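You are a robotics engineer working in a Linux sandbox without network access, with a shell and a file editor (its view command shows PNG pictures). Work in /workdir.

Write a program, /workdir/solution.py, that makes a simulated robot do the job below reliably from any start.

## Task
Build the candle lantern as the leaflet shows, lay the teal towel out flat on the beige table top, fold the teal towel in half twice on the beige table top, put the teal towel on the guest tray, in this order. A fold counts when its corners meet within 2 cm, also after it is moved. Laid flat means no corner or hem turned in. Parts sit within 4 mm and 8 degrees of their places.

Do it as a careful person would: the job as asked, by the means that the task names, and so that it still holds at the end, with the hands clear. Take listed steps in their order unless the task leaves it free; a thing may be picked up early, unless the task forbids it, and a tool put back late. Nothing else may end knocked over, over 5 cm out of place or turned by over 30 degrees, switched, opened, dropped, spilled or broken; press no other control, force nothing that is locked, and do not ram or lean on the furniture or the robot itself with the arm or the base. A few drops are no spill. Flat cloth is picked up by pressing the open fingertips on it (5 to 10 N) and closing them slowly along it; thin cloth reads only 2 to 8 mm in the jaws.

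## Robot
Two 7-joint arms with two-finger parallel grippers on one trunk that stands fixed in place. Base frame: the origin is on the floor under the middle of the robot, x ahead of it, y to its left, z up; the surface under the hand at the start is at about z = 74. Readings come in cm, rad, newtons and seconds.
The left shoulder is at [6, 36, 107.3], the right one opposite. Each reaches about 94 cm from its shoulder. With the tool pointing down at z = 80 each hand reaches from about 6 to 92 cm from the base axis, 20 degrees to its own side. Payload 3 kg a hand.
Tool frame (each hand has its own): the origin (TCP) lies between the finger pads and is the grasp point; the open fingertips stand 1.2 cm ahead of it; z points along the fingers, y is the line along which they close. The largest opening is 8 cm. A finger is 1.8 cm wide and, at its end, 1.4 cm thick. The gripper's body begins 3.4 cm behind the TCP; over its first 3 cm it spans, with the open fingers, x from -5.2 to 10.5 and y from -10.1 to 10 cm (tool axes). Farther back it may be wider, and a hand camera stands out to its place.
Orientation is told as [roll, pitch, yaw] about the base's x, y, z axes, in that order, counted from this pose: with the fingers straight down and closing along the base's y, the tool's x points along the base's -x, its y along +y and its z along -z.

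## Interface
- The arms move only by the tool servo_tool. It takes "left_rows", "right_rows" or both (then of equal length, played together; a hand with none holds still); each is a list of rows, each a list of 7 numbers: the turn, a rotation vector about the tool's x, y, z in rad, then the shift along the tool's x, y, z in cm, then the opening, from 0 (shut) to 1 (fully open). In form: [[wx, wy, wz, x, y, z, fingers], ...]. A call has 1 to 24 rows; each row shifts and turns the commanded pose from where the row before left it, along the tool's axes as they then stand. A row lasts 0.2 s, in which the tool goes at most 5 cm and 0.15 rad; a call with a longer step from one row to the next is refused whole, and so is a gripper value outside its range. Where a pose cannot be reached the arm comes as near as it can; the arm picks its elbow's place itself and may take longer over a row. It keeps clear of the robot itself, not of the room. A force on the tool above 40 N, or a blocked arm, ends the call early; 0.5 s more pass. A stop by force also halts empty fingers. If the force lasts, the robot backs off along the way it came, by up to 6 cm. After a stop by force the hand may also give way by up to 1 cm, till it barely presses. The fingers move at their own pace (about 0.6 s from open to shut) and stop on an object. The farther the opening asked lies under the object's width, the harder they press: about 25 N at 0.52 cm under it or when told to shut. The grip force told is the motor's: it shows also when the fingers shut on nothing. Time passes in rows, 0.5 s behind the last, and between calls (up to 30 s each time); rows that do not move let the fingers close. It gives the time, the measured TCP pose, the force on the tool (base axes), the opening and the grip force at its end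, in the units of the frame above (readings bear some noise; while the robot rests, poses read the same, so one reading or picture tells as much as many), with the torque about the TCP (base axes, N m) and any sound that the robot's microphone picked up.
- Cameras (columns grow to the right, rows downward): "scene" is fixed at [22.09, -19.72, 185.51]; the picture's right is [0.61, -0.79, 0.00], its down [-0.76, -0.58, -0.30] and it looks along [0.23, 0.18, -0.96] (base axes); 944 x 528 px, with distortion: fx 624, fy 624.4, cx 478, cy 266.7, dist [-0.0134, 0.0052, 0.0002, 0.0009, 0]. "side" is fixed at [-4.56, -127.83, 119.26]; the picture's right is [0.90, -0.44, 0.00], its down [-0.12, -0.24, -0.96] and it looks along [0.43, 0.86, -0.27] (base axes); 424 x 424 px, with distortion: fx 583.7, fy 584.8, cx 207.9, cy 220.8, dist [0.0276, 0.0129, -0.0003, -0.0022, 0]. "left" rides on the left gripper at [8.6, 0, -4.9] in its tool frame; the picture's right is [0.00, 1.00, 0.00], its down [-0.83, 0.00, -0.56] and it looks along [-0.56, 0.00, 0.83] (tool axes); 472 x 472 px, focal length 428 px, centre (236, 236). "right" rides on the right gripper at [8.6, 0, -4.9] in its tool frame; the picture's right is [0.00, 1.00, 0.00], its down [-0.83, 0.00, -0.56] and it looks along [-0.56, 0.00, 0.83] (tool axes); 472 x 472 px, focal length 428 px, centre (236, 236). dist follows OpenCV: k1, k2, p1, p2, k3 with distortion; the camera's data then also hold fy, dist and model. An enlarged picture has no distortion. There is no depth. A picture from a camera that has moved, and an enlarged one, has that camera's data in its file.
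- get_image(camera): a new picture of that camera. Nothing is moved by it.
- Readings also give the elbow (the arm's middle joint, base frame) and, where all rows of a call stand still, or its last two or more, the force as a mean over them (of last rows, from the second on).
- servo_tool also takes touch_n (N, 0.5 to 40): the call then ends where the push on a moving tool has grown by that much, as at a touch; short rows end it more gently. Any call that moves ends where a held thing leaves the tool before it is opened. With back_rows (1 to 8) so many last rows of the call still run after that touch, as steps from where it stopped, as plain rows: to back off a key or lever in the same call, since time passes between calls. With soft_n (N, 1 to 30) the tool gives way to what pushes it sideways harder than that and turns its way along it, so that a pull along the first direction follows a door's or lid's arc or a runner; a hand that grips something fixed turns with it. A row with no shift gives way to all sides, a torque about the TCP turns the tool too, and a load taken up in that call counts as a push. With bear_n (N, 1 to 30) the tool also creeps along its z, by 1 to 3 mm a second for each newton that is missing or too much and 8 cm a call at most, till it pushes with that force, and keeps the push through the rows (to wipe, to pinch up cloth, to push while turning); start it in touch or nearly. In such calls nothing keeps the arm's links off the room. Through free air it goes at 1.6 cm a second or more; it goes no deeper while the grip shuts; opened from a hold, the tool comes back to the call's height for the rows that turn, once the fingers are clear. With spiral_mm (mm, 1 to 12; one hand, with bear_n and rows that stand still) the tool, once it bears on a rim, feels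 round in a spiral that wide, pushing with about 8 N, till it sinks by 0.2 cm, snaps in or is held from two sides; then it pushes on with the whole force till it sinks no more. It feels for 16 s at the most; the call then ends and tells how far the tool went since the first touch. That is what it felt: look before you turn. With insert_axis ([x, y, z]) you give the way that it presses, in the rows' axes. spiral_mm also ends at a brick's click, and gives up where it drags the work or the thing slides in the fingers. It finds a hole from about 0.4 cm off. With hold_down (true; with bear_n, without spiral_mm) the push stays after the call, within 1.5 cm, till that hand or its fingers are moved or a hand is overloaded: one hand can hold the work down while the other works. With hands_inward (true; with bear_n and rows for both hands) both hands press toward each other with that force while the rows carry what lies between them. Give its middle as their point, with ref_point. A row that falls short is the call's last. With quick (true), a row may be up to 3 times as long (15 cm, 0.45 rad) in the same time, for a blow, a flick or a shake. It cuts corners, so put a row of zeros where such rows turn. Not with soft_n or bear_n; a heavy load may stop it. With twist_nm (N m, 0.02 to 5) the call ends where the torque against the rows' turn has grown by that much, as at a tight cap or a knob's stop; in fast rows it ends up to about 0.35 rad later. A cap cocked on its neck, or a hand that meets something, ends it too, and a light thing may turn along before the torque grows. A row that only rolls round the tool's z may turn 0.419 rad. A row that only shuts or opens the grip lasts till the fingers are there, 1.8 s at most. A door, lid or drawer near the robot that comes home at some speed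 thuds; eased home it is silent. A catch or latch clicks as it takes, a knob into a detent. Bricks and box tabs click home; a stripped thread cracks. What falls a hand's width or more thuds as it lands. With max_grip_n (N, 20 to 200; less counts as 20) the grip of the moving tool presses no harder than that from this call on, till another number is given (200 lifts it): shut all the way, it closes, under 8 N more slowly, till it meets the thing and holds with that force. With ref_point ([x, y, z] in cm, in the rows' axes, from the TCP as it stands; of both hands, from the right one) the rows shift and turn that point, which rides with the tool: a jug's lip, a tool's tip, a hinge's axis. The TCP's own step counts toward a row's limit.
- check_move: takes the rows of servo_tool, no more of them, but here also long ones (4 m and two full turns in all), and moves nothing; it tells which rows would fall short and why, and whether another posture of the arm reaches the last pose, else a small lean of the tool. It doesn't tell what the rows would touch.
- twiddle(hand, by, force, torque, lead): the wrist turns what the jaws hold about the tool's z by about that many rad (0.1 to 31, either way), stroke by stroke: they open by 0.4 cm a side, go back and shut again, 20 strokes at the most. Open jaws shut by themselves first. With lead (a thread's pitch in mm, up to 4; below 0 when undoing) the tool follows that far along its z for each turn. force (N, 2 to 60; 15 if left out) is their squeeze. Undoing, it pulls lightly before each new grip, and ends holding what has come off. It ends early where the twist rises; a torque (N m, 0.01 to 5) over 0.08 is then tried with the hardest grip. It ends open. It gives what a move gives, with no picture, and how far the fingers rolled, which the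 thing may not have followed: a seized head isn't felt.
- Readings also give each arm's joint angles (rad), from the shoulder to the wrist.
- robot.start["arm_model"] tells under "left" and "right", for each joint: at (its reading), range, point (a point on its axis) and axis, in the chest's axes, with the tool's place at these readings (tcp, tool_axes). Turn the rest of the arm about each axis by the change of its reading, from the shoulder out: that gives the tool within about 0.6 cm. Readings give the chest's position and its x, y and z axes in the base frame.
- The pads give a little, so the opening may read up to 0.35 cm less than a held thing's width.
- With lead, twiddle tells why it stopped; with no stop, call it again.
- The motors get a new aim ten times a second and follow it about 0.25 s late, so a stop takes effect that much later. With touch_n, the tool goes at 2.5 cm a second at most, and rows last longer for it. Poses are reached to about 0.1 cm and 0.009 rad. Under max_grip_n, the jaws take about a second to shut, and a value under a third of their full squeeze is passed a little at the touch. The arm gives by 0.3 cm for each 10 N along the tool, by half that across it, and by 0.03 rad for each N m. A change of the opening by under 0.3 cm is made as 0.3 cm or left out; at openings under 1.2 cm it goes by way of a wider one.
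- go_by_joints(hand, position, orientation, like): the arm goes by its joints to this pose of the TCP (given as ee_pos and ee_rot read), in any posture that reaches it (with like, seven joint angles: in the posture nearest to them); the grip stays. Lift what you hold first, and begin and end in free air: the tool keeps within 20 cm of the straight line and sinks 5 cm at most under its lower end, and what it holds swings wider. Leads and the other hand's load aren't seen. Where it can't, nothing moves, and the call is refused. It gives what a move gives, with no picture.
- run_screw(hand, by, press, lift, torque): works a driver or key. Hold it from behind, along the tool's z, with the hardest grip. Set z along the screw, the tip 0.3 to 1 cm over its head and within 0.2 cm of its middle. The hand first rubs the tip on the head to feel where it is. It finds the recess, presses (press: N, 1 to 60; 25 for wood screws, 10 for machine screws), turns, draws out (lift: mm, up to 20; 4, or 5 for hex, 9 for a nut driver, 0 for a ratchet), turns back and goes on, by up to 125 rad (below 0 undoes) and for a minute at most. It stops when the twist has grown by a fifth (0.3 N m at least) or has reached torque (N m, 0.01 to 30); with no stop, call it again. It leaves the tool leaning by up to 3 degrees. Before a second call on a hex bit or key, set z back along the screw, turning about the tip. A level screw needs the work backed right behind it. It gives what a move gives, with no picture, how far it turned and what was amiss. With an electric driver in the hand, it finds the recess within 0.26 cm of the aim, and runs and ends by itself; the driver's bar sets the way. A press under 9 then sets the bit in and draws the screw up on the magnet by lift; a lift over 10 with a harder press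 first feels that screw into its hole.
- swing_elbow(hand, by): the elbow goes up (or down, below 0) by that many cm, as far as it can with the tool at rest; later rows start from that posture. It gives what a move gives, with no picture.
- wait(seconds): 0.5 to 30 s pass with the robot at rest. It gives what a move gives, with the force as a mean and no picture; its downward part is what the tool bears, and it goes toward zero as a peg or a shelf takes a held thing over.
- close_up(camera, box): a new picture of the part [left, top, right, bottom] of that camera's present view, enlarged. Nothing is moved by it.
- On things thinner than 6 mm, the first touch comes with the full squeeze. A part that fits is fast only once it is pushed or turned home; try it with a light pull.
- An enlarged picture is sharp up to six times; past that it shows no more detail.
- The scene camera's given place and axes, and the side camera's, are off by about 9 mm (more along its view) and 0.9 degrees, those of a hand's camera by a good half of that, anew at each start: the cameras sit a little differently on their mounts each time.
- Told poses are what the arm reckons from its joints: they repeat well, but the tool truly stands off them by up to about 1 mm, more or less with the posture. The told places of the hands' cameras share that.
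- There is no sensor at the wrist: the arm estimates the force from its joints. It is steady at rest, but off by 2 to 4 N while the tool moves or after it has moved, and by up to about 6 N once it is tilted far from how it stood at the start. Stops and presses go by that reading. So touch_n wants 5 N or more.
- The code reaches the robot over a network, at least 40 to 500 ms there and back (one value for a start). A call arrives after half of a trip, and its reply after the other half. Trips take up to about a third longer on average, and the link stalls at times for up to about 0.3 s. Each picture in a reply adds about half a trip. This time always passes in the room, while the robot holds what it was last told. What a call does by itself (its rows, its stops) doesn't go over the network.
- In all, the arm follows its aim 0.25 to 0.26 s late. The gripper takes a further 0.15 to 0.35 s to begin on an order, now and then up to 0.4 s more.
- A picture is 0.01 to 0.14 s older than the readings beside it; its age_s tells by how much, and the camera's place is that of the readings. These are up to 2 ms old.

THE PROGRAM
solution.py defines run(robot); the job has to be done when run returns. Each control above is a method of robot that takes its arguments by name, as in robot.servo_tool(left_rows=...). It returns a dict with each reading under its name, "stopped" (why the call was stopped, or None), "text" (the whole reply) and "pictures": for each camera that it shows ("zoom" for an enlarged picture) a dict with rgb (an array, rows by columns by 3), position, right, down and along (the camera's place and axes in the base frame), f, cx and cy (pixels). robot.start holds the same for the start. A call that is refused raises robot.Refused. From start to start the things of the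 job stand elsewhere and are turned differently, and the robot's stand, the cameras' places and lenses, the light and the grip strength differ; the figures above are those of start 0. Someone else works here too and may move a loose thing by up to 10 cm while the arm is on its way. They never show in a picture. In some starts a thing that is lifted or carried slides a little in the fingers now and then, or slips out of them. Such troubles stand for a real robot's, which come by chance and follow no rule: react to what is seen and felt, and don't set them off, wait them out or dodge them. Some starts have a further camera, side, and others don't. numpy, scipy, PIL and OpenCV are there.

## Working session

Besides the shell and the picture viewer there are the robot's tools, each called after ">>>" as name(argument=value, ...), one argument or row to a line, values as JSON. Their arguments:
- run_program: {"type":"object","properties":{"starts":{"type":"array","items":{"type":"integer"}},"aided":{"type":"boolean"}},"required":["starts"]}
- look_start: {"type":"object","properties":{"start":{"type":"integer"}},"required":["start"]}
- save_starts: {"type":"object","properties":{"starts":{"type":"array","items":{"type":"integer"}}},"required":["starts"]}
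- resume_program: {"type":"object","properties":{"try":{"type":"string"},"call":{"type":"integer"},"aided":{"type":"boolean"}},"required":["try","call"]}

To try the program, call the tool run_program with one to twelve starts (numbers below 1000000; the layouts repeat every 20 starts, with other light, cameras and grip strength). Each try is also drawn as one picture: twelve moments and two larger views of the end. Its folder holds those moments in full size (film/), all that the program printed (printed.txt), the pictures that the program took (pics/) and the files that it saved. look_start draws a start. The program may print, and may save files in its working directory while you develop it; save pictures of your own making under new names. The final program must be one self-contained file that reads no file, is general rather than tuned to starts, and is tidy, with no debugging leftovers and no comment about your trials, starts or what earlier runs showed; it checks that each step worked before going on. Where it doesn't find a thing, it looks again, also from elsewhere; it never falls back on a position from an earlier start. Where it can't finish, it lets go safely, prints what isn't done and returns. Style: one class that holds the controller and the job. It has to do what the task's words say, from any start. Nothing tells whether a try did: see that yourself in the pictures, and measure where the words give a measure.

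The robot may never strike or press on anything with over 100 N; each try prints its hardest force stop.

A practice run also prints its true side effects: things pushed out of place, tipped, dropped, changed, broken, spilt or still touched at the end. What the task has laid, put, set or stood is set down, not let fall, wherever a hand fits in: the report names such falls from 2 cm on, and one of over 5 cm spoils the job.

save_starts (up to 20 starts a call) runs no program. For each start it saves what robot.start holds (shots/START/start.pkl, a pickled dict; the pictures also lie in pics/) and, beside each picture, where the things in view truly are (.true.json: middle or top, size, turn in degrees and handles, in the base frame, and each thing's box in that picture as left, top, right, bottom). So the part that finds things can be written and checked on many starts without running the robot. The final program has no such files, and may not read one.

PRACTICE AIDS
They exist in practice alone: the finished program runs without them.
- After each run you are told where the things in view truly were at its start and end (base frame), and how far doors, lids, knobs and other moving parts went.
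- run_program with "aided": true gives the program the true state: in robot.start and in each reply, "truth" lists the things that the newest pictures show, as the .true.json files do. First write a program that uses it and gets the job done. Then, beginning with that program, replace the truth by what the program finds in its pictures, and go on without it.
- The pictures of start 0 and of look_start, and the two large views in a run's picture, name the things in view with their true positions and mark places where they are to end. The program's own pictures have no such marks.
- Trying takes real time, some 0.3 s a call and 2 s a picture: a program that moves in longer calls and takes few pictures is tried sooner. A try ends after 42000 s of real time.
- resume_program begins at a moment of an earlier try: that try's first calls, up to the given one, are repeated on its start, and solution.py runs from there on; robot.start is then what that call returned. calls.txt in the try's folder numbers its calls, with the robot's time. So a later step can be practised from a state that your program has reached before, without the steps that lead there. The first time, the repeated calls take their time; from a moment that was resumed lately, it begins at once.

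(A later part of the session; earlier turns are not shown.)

View /workdir/v/a.png

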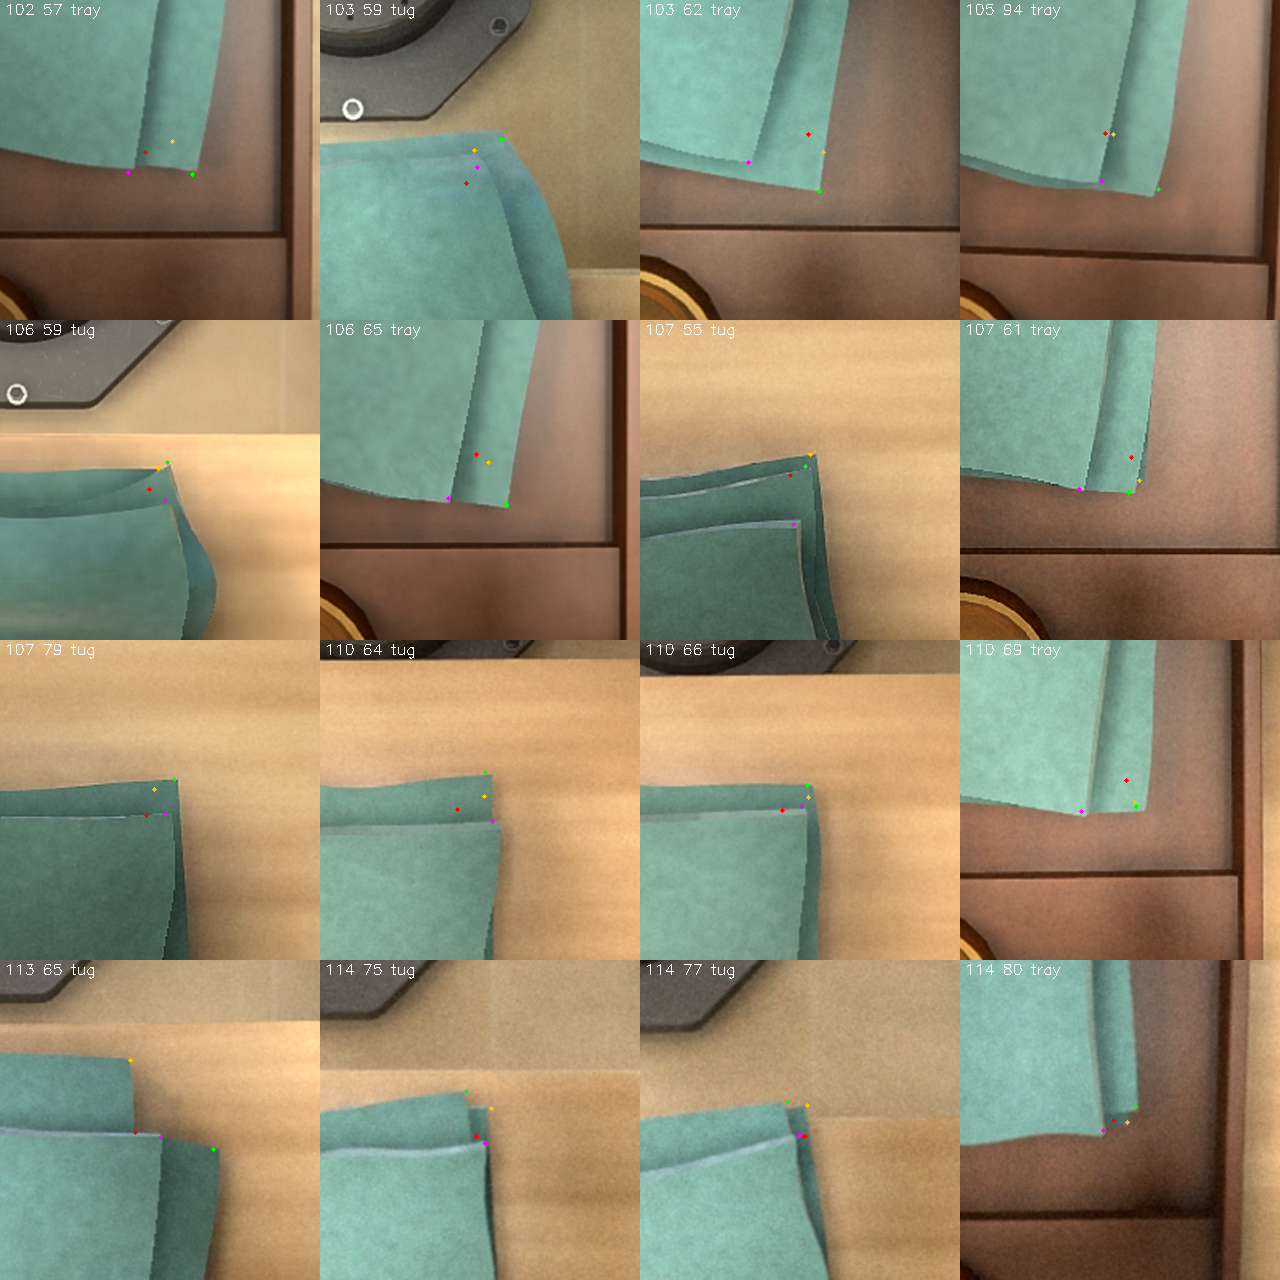

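```bash
cd /workdir && for s in 104 106 113; do echo == $s; grep -B4 -A3 "!! .*\(force on\|blocked\)" runs/043_start$s/log.txt | cut -c1-330; done; grep -h "SHORT\|ELBOW" runs/043_start*/log.txt | cut -c1-170 | head -20
```

```text
== 104
420s #207 spread_by_edge  -> None 
433s #212 look_at_towel  -> towel(area 1260 45.2x30.5 at [38.5 7.9] ax [0.09 1.00] tips [21 -13]103 [26 30]108 [55 29]108 [50 -15]112) v52 T [54.9 28.9 0.3] [25.3 29.2 1.2] [21.6 -13.3 0.6] [50.0 -15.2 1.4] open 0.97
433s #212 lies_flat  -> False 
433s #212 long_edge  -> (cost=-66.40 turn=0.10 outward=[-1.00 0.10]) 
   !! #215 stopped in row 8 (left hand): the force on the tool passed its limit at 40 N (the readings are from after the 
441s #215  pinch 4.4 3.3 -> RAISED stopped in row 8 (left hand): the force on the tool passed i [54.9 28.9 0.3] [25.2 29.1 0.7] [21.5 -13.3 0.6] [50.0 -15.2 1.4] open 0.97 | L[27.0 26.0 75.8] g4.39 f[1 -1 0] R[22.9 -11.1 75.8] g4.39 f[-1 1 0]
441s #215 spread_by_edge  -> RAISED stopped in row 8 (left hand): the force on the tool passed i 
Setback: stopped in row 8 (left hand): the force on the tool passed its limit at 40 N (the readings are from after the stop); the commanded pose is now the measured one
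--
551s #253  look_at_towel  -> towel(area 672 30.8x23.0 at [42.1 4.8] ax [-1.00 0.00] tips [27 15]104 [28 -6]109 [57 -6]110 [57 16]123) v55 T [56.7 15.9 0.8] [26.9 15.4 0.7] [27.9 15.2 0.3] [57.4 15.1 0.3] open 0.51
551s #253 first_fold  -> towel(area 672 30.8x23.0 at [42.1 4.8] ax [-1.00 0.00] tips [27 15]104 [28 -6]109 [57 -6]110 [57 16]123) 
DATA {"tag": "half", "t": 551.3, "v": 55, "K": [[56.7, 15.9, 0.8], [26.9, 15.4, 0.7], [27.9, 15.2, 0.3], [57.4, 15.1, 0.3]], "O": [2, 1, 0, 3], "top": 1.6}
568s #260  pinch 5.4 2.8 -> () [53.8 15.5 5.1] [27.4 15.6 0.7] [28.3 15.4 0.3] [53.7 14.2 1.8] open 0.44 | L[52.4 12.2 77.5] g0.73 f[-0 -0 0] R[52.0 -3.9 77.5] g1.32 f[1 1 0]
   !! #261 stopped in row 11 (left hand): the arm was blocked (arm near the other arm); the commanded pose is now the mea
571s #261 second_fold  -> RAISED stopped in row 11 (left hand): the arm was blocked (arm near 
DATA {"tag": "packet", "t": 570.9, "v": 56, "K": [[36.7, 16.3, 10.1], [27.4, 15.6, 0.7], [28.3, 15.4, 0.3], [37.8, 14.7, 6.7]], "O": [2, 1, 0, 3], "top": 10.1}
Setback: stopped in row 11 (left hand): the arm was blocked (arm near the other arm); the commanded pose is now the measured one
== 106
728s #352 spread_by_edge  -> None 
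738s #356 look_at_towel  -> towel(area 1264 44.4x30.5 at [53.9 2.4] ax [-0.01 1.00] tips [68 25]103 [39 -19]108 [66 -20]114 [39 23]117) v76 T [38.7 23.4 0.6] [68.0 24.7 0.3] [66.5 -19.7 0.3] [38.7 -19.6 0.3] open 0.97
738s #356 lies_flat  -> False 
738s #356 long_edge  -> (cost=-72.09 turn=0.00 outward=[-1.00 0.00]) 
   !! #360 stopped in row 8 (right hand): the force on the tool passed its limit at 47 N (the readings are from after the
751s #362  pinch 4.4 3.3 -> () [41.7 22.9 4.9] [66.9 24.8 0.3] [66.6 -19.7 0.3] [42.1 -18.9 2.6] open 0.93 | L[41.9 21.2 77.1] g0.29 f[1 -2 -1] R[42.1 -17.4 77.3] g0.32 f[-0 2 0]
756s #364  stretch  -> 40.48  | L[61.8 22.2 108.1] g0.29 f[3 -3 -1] R[61.9 -18.3 108.0] g0.3 f[-1 2 0]
764s #367  spread 39.3 27.6 3.6 -> None [42.5 23.2 4.2] [68.4 24.7 0.3] [68.3 -19.9 0.3] [42.5 -19.1 1.7] open 0.95 | L[42.5 21.6 76.5] g0.29 f[2 0 -0] R[42.6 -17.6 76.4] g0.3 f[0 -1 1]
== 113
462s #219 spread_by_edge  -> None 
471s #223 look_at_towel  -> towel(area 1257 44.3x30.6 at [61.9 7.0] ax [0.03 1.00] tips [46 -14]105 [77 28]108 [47 28]112 [73 -15]114) v57 T [47.4 29.0 0.3] [77.3 28.9 0.5] [73.4 -15.5 0.3] [45.7 -13.8 0.3] open 0.96
471s #223 lies_flat  -> False 
471s #223 long_edge  -> (cost=-75.39 turn=0.03 outward=[-1.00 0.03]) 
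   !! #227 stopped in row 7 (right hand): the force on the tool passed its limit at 40 N (the readings are from after the
487s #229  pinch 4.4 3.3 -> () [51.0 28.8 3.7] [76.7 29.0 0.5] [73.5 -15.4 0.3] [49.2 -13.5 2.2] open 0.92 | L[50.7 26.4 77.2] g0.44 f[2 -0 -2] R[49.3 -11.8 77.0] g0.37 f[-1 -0 -0]
492s #231  stretch  -> 38.93  | L[68.6 26.7 108.0] g0.44 f[1 -4 1] R[68.7 -12.2 107.9] g0.37 f[-1 3 -1]
500s #234  spread 37.7 27.6 3.6 -> None [49.3 28.5 2.9] [73.4 29.3 0.5] [75.1 -15.1 0.3] [49.2 -13.6 1.5] open 0.92 | L[49.3 26.1 76.4] g0.44 f[2 -1 1] R[49.3 -11.8 76.3] g0.37 f[1 -1 0]
--
504s #236 spread_by_edge  -> None 
513s #240 look_at_towel  -> towel(area 1222 44.2x30.1 at [61.4 7.2] ax [0.02 1.00] tips [73 29]108 [75 -15]115 [48 29]117 [46 -14]119 [54 28]152) v58 T [47.3 29.0 0.3] [73.5 29.3 0.6] [74.9 -15.1 0.3] [46.1 -14.0 0.3] open 0.94
513s #240 lies_flat  -> False 
513s #240 long_edge  -> (cost=-75.06 turn=0.03 outward=[-1.00 0.03]) 
   !! #244 stopped in row 7 (left hand): the force on the tool passed its limit at 40 N (the readings are from after the 
528s #246  pinch 4.4 3.3 -> () [50.3 28.7 3.5] [73.5 29.3 0.6] [74.8 -15.1 0.3] [49.3 -13.7 2.6] open 0.89 | L[50.2 26.3 77.1] g0.44 f[2 -2 -0] R[49.5 -12.3 77.0] g0.31 f[2 2 -2]
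533s #248  stretch  -> 39.47  | L[68.7 26.9 108.1] g0.44 f[2 -3 0] R[68.7 -12.6 108.0] g0.31 f[1 2 1]
541s #251  spread 38.3 27.6 3.6 -> None [49.3 29.0 2.8] [75.3 29.4 0.6] [75.1 -15.3 0.3] [49.2 -13.1 2.3] open 0.94 | L[49.2 26.6 76.4] g0.44 f[4 -2 0] R[49.3 -11.7 76.7] g0.31 f[1 -1 0]
   SHORT left ['trail'] [56.6 -16.0 130.0] [56.8 -15.0 129.6] [0.543, 0.232, 0.431, 1.459, -0.897, 1.04, 1.19]
   SHORT left ['first_fold'] [64.6 -13.0 77.0] [64.5 -10.3 79.1] [0.593, 1.299, 0.154, 0.66, -0.084, 1.447, 0.55]
   SHORT right ['first_fold'] [41.5 -13.0 77.0] [41.5 -10.5 78.9] [0.257, 0.379, 0.452, 2.487, 1.707, 0.079, -0.892]
   SHORT left ['trail'] [56.6 -16.0 130.0] [56.8 -14.8 129.5] [0.536, 0.22, 0.429, 1.48, -0.897, 1.023, 1.183]
   SHORT left ['first_fold'] [64.6 -13.0 77.0] [64.5 -8.7 80.5] [0.604, 1.375, 0.18, 0.476, -0.178, 1.62, 0.525]
   SHORT right ['first_fold'] [41.5 -13.0 77.0] [41.6 -9.4 80.0] [1.185, 0.337, -0.504, 2.529, 1.841, 0.475, -0.817]
   SHORT left ['first_fold'] [65.5 -10.0 77.0] [65.5 -7.6 79.1] [0.567, 1.386, 0.229, 0.499, -0.232, 1.578, 0.534]
   SHORT right ['first_fold'] [42.5 -10.0 77.0] [42.5 -9.2 77.8] [0.487, 0.414, 0.281, 2.498, 1.243, 0.003, -0.335]
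   SHORT left ['first_fold'] [65.6 -10.0 77.0] [65.6 -8.1 78.4] [0.557, 1.419, 0.279, 0.461, -0.258, 1.569, 0.539]
   SHORT right ['first_fold'] [42.5 -10.0 77.0] [42.6 -9.0 77.6] [0.412, 0.429, 0.346, 2.494, 1.199, -0.01, -0.316]
   SHORT left ['first_fold'] [65.6 -10.0 77.0] [65.5 -7.4 79.2] [0.59, 1.414, 0.173, 0.44, -0.185, 1.611, 0.487]
   SHORT right ['first_fold'] [42.5 -10.0 77.0] [42.5 -9.1 77.7] [0.14, 0.445, 0.346, 2.621, -0.347, -0.11, 0.993]
   SHORT left ['first_fold'] [65.5 -9.9 77.0] [65.4 -7.3 79.2] [0.559, 1.414, 0.288, 0.452, -0.297, 1.616, 0.543]
   SHORT right ['first_fold'] [42.5 -9.9 77.0] [42.5 -9.0 77.7] [-1.662, -0.531, 2.45, 2.456, 1.611, 0.403, -0.469]
   SHORT left ['first_fold'] [65.5 -9.9 77.0] [65.5 -7.8 78.6] [0.572, 1.436, 0.246, 0.422, -0.236, 1.597, 0.506]
   SHORT right ['first_fold'] [42.5 -9.9 77.0] [42.4 -9.1 77.6] [0.141, 0.443, 0.433, 2.634, 0.086, -0.112, 0.628]
   SHORT right ['trail'] [51.2 16.0 130.0] [51.4 15.3 129.0] [0.66, 0.127, 0.36, 1.588, -0.883, 1.065, 1.304]
   SHORT right ['trail'] [51.2 16.0 130.0] [51.2 15.2 129.3] [0.787, 0.119, 0.223, 1.587, -0.86, 1.066, 1.297]
   SHORT right ['trail'] [51.2 16.0 130.0] [51.1 15.0 129.7] [0.674, 0.113, 0.346, 1.59, -0.878, 1.07, 1.299]
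   SHORT right ['trail'] [61.2 16.0 130.0] [61.8 14.6 128.5] [0.422, 0.354, 0.543, 1.347, -0.967, 1.035, 1.154]
```

```bash
cd /workdir && grep -n "find_tray\|pick \|insert \|set_down\|Setback\|SPIRAL" runs/043_start105/log.txt | cut -c1-250; for s in 104 106 113; do python3 - $s <<'E'
import re,sys
s=sys.argv[1]; L=open(f'runs/043_start{s}/log.txt').read()
for n in re.findall(r'!! #(\d+) .*(?:force on|blocked)',L):
    for l in open(f'runs/043_start{s}/arm.txt'):
        if int(l.split()[0]) in(int(n)-1,int(n)): print(s,l.strip()[:300])
E
done
```

```text
1:5s #3  find_tray  -> v1 (middle=[60.40 -38.50] length=34.60 width=22.00 axis=[1.00 -0.00])T[60.4, -38.5, 75.1] tilt 0 yaw -90.0
8:44s #26  find_tray  -> v13 (middle=[60.10 -38.60] length=34.40 width=21.80 axis=[1.00 -0.00])T[60.4, -38.5, 75.1] tilt 0 yaw -90.0
15:96s #53 pick left cup -> RAISED stopped in row 6 (left hand): the held thing left the tool;  T[53.1, 52.3, 75.1] tilt 0 yaw 75.0 | L[53.1 52.2 81.2] g0.13 f[-2 2 -1]
16:Setback: stopped in row 6 (left hand): the held thing left the tool; the commanded pose is now the measured one
18:107s #58  set_down left -0.0 -> None  | L[46.4 13.5 87.6] g8.0 f[-0 3 0]
20:112s #61 find_tray  -> v24 (middle=[60.10 -38.60] length=34.40 width=21.80 axis=[1.00 -0.00])T[60.4, -38.5, 75.1] tilt 0 yaw -90.0
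22:117s #63 pick right cup -> RAISED the cup is no longer where it was T[53.1, 52.3, 75.1] tilt 0 yaw 75.0 | R[49.1 13.5 89.6] g8.0 f[-1 -1 -1]
23:Setback: the cup is no longer where it was
25:123s #66 find_tray  -> v26 (middle=[60.10 -38.60] length=34.40 width=21.80 axis=[1.00 -0.00])T[60.4, -38.5, 75.1] tilt 0 yaw -90.0
30:164s #92 pick left cup -> (pitch=0 bias=0) T[53.2, 52.4, 83.2] tilt 0 yaw 75.0 | L[53.2 52.2 84.4] g5.57 f[1 1 -0]
32:174s #97 set_down left -> None  | L[46.4 13.5 89.5] g8.0 f[0 -0 -1]
35:192s #106 pick right cup -> (pitch=0 bias=-0.15) T[46.4, 13.4, 83.1] tilt 0 yaw -15.0 | R[46.5 13.4 84.3] g5.57 f[-2 0 -3]
38:   SPIRAL from [74.17 -38.55 77.69] by [0.03 -0.31 -0.84]
41:226s #116 insert cup -0.2 -> None T[74.0, -38.9, 75.7] tilt 0 yaw -14.0T[60.6, -38.4, 75.1] tilt 0 yaw -92.0 | R[76.4 -38.6 89.8] g7.97 f[-2 0 -1]
44:244s #126 pick left candle -> RAISED stopped in row 5 (left hand): the held thing left the tool;  T[55.9, 35.6, 76.7] tilt 0 yaw -10.0 | L[55.8 35.4 82.3] g0.0 f[-0 2 0]
45:Setback: stopped in row 5 (left hand): the held thing left the tool; the commanded pose is now the measured one
47:251s #130 find_tray  -> v46 (middle=[60.23 -38.56] length=34.63 width=22.01 axis=[1.00 -0.03])T[60.6, -38.4, 75.1] tilt 0 yaw -92.0
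49:266s #138 pick left candle -> (pitch=0.30 bias=0) T[56.0, 35.6, 84.7] tilt 0 yaw -10.0 | L[55.9 35.6 86.2] g3.68 f[0 1 -1]
51:276s #143 set_down left 0.3 -> None  | L[46.4 13.5 90.1] g8.0 f[-1 2 -1]
55:295s #152 pick right candle -> RAISED stopped in row 6 (right hand): the held thing left the tool; T[46.5, 13.5, 76.7] tilt 0 yaw -9.0 | R[46.5 13.5 83.2] g2.69 f[-1 -1 -2]
56:Setback: stopped in row 6 (right hand): the held thing left the tool; the commanded pose is now the measured one
58:306s #157  set_down right -0.0 -> None  | R[44.4 -18.5 89.6] g8.0 f[-1 -0 -2]
60:310s #160 find_tray  -> v52 (middle=[60.25 -38.54] length=34.56 width=22.01 axis=[1.00 -0.03])T[60.6, -38.4, 75.1] tilt 0 yaw -92.0
62:313s #162 pick right candle -> RAISED the candle is no longer where it was T[46.5, 13.5, 76.7] tilt 0 yaw -9.0 | R[46.8 -18.6 92.2] g8.0 f[-1 0 -1]
63:Setback: the candle is no longer where it was
65:318s #165 find_tray  -> v54 (middle=[60.24 -38.55] length=34.57 width=22.04 axis=[1.00 -0.03])T[60.6, -38.4, 75.1] tilt 0 yaw -92.0
71:365s #193 pick right candle -> (pitch=0 bias=-0.27) T[46.4, 13.5, 84.8] tilt 0 yaw -9.0 | R[46.3 13.6 86.2] g3.68 f[-0 0 -3]
76:380s #202 insert candle -0.3 -> None T[74.2, -39.0, 77.7] tilt 0 yaw -9.0T[60.6, -38.4, 75.1] tilt 0 yaw -92.0 | R[76.6 -39.0 93.3] g7.97 f[-1 -0 -0]
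78:400s #213 pick left chimney -> (pitch=0 bias=0) T[45.7, 32.7, 86.2] tilt 0 yaw -49.0 | L[45.6 32.7 88.6] g5.12 f[0 0 -2]
80:411s #218 set_down left -> None  | L[46.4 13.4 92.6] g8.0 f[0 0 0]
83:429s #227 pick right chimney -> (pitch=0 bias=0.01) T[46.5, 13.4, 86.3] tilt 0 yaw -49.0 | R[46.5 13.4 88.5] g5.09 f[-2 -1 -4]
87:   SPIRAL from [74.28 -39.11 83.36] by [-0.10 0.28 -1.80]
90:450s #237 insert chimney 0.0 -> None T[74.1, -38.8, 79.2] tilt 0 yaw -48.0T[60.6, -38.4, 75.1] tilt 0 yaw -92.0 | R[76.7 -39.0 96.3] g7.97 f[-1 -1 -2]
104 214 439.1 ['pinch'] [26.96, 26.1, 78.14] [16.39, 31.69, 138.02] [0.4, 0.8, 1.6] 4.39 [22.94, -10.9, 78.26] [10.31, -23.1, 136.99] [-1.6, 1.1, 0.3] 4.39 [0.117, 0.103, 0.386, 2.95, -0.846, 0.55, 0.077]
104 215 441.2 ['pinch'] [26.96, 26.0, 75.79] [20.31, 31.39, 136.31] [0.7, -1.0, 0.5] 4.39 [22.95, -11.07, 75.79] [12.7, -20.29, 135.09] [-0.9, 1.1, 0.3] 4.39 [0.133, 0.229, 0.328, 2.897, -1.014, 0.532, 0.216]
104 260 567.6 ['pinch'] [52.37, 12.24, 77.49] [29.11, 31.91, 129.98] [-0.2, -0.4, 0.2] 0.73 [51.96, -3.94, 77.52] [19.5, -12.5, 125.49] [1.2, 0.9, 0.4] 1.32 [0.059, 0.557, 0.34, 2.192, 0.253, 0.579, -1.419]
104 261 570.9 ['second_fold'] [36.03, 12.9, 82.16] [18.2, 33.2, 137.5] [0.7, -0.6, -1.1] 0.69 [35.89, -3.63, 82.21] [8.7, -18.99, 135.1] [-0.8, 1.9, -0.3] 1.35 [-0.372, 0.195, 1.026, 2.829, 0.55, 0.079, -1.511]
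106 359 745.6 ['pinch'] [40.16, 21.18, 75.44] [23.28, 27.89, 133.81] [2.5, 0.6, 0.2] 4.42 [40.4, -17.32, 75.42] [26.01, -32.6, 132.88] [0.0, -1.5, 3.4] 4.35 [0.508, 0.37, -0.162, 2.772, -0.38, -0.082, -0.829]
106 360 747.8 ['pinch'] [39.96, 21.16, 75.53] [23.2, 28.09, 133.92] [2.7, 0.0, 2.0] 2.26 [40.81, -17.43, 75.45] [26.12, -32.8, 132.8] [-0.7, -0.6, 3.6] 2.58 [0.501, 0.365, -0.157, 2.777, -0.387, -0.077, -0.829]
113 226 479.7 ['pinch'] [48.75, 26.58, 75.6] [26.7, 34.31, 132.51] [3.4, 0.0, 1.2] 4.39 [47.46, -11.73, 75.47] [25.5, -25.7, 131.41] [-0.2, -1.3, 2.4] 4.39 [0.059, 0.433, 0.065, 2.571, -0.494, 0.066, -0.997]
113 227 481.8 ['pinch'] [49.24, 26.48, 75.53] [26.9, 34.22, 132.31] [1.6, -0.1, 2.5] 3.2 [47.73, -11.59, 75.44] [25.8, -25.92, 131.31] [0.5, -2.4, 3.3] 3.33 [0.061, 0.442, 0.066, 2.553, -0.49, 0.082, -0.995]
113 243 521.3 ['pinch'] [48.42, 26.51, 75.53] [26.1, 31.81, 132.72] [3.2, -0.4, 1.7] 4.39 [47.6, -12.22, 75.52] [25.81, -26.49, 131.5] [1.4, -2.3, -2.3] 4.39 [0.213, 0.426, -0.016, 2.601, -0.147, 0.038, -1.257]
113 244 523.4 ['pinch'] [48.83, 26.29, 75.49] [26.2, 31.6, 132.59] [1.0, 0.3, 3.5] 2.79 [48.01, -12.06, 75.45] [26.11, -26.61, 131.29] [-1.7, -1.8, 1.0] 2.82 [0.225, 0.431, -0.023, 2.585, -0.15, 0.052, -1.255]
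```

```bash
cd /workdir && ls && wc -l src/main.py dev/*.py
```

```text
__pycache__
dev
lab
off
pics
runs
shots
solution.py
src
start0
tools
v
  1167 src/main.py
    27 dev/b1.py
    72 dev/b2.py
    67 dev/b3.py
    66 dev/base.py
   199 dev/cloth.py
    15 dev/e1.py
    65 dev/e10.py
    65 dev/e11.py
    68 dev/e12.py
    17 dev/e2.py
    33 dev/e3.py
    19 dev/e4.py
    33 dev/e5.py
    16 dev/e6.py
    58 dev/e7.py
    63 dev/e8.py
    53 dev/e9.py
     8 dev/fk.py
   103 dev/lant.py
     6 dev/runner.py
    90 dev/spy.py
     1 dev/stamp.py
     2 dev/x1.py
    29 dev/x10.py
    24 dev/x11.py
    55 dev/x12.py
    29 dev/x13.py
    45 dev/x14.py
    48 dev/x15.py
    27 dev/x16.py
    22 dev/x17.py
    11 dev/x2.py
    44 dev/x3.py
    21 dev/x4.py
    31 dev/x5.py
    63 dev/x6.py
    20 dev/x7.py
    24 dev/x8.py
    38 dev/x9.py
  2844 total
```

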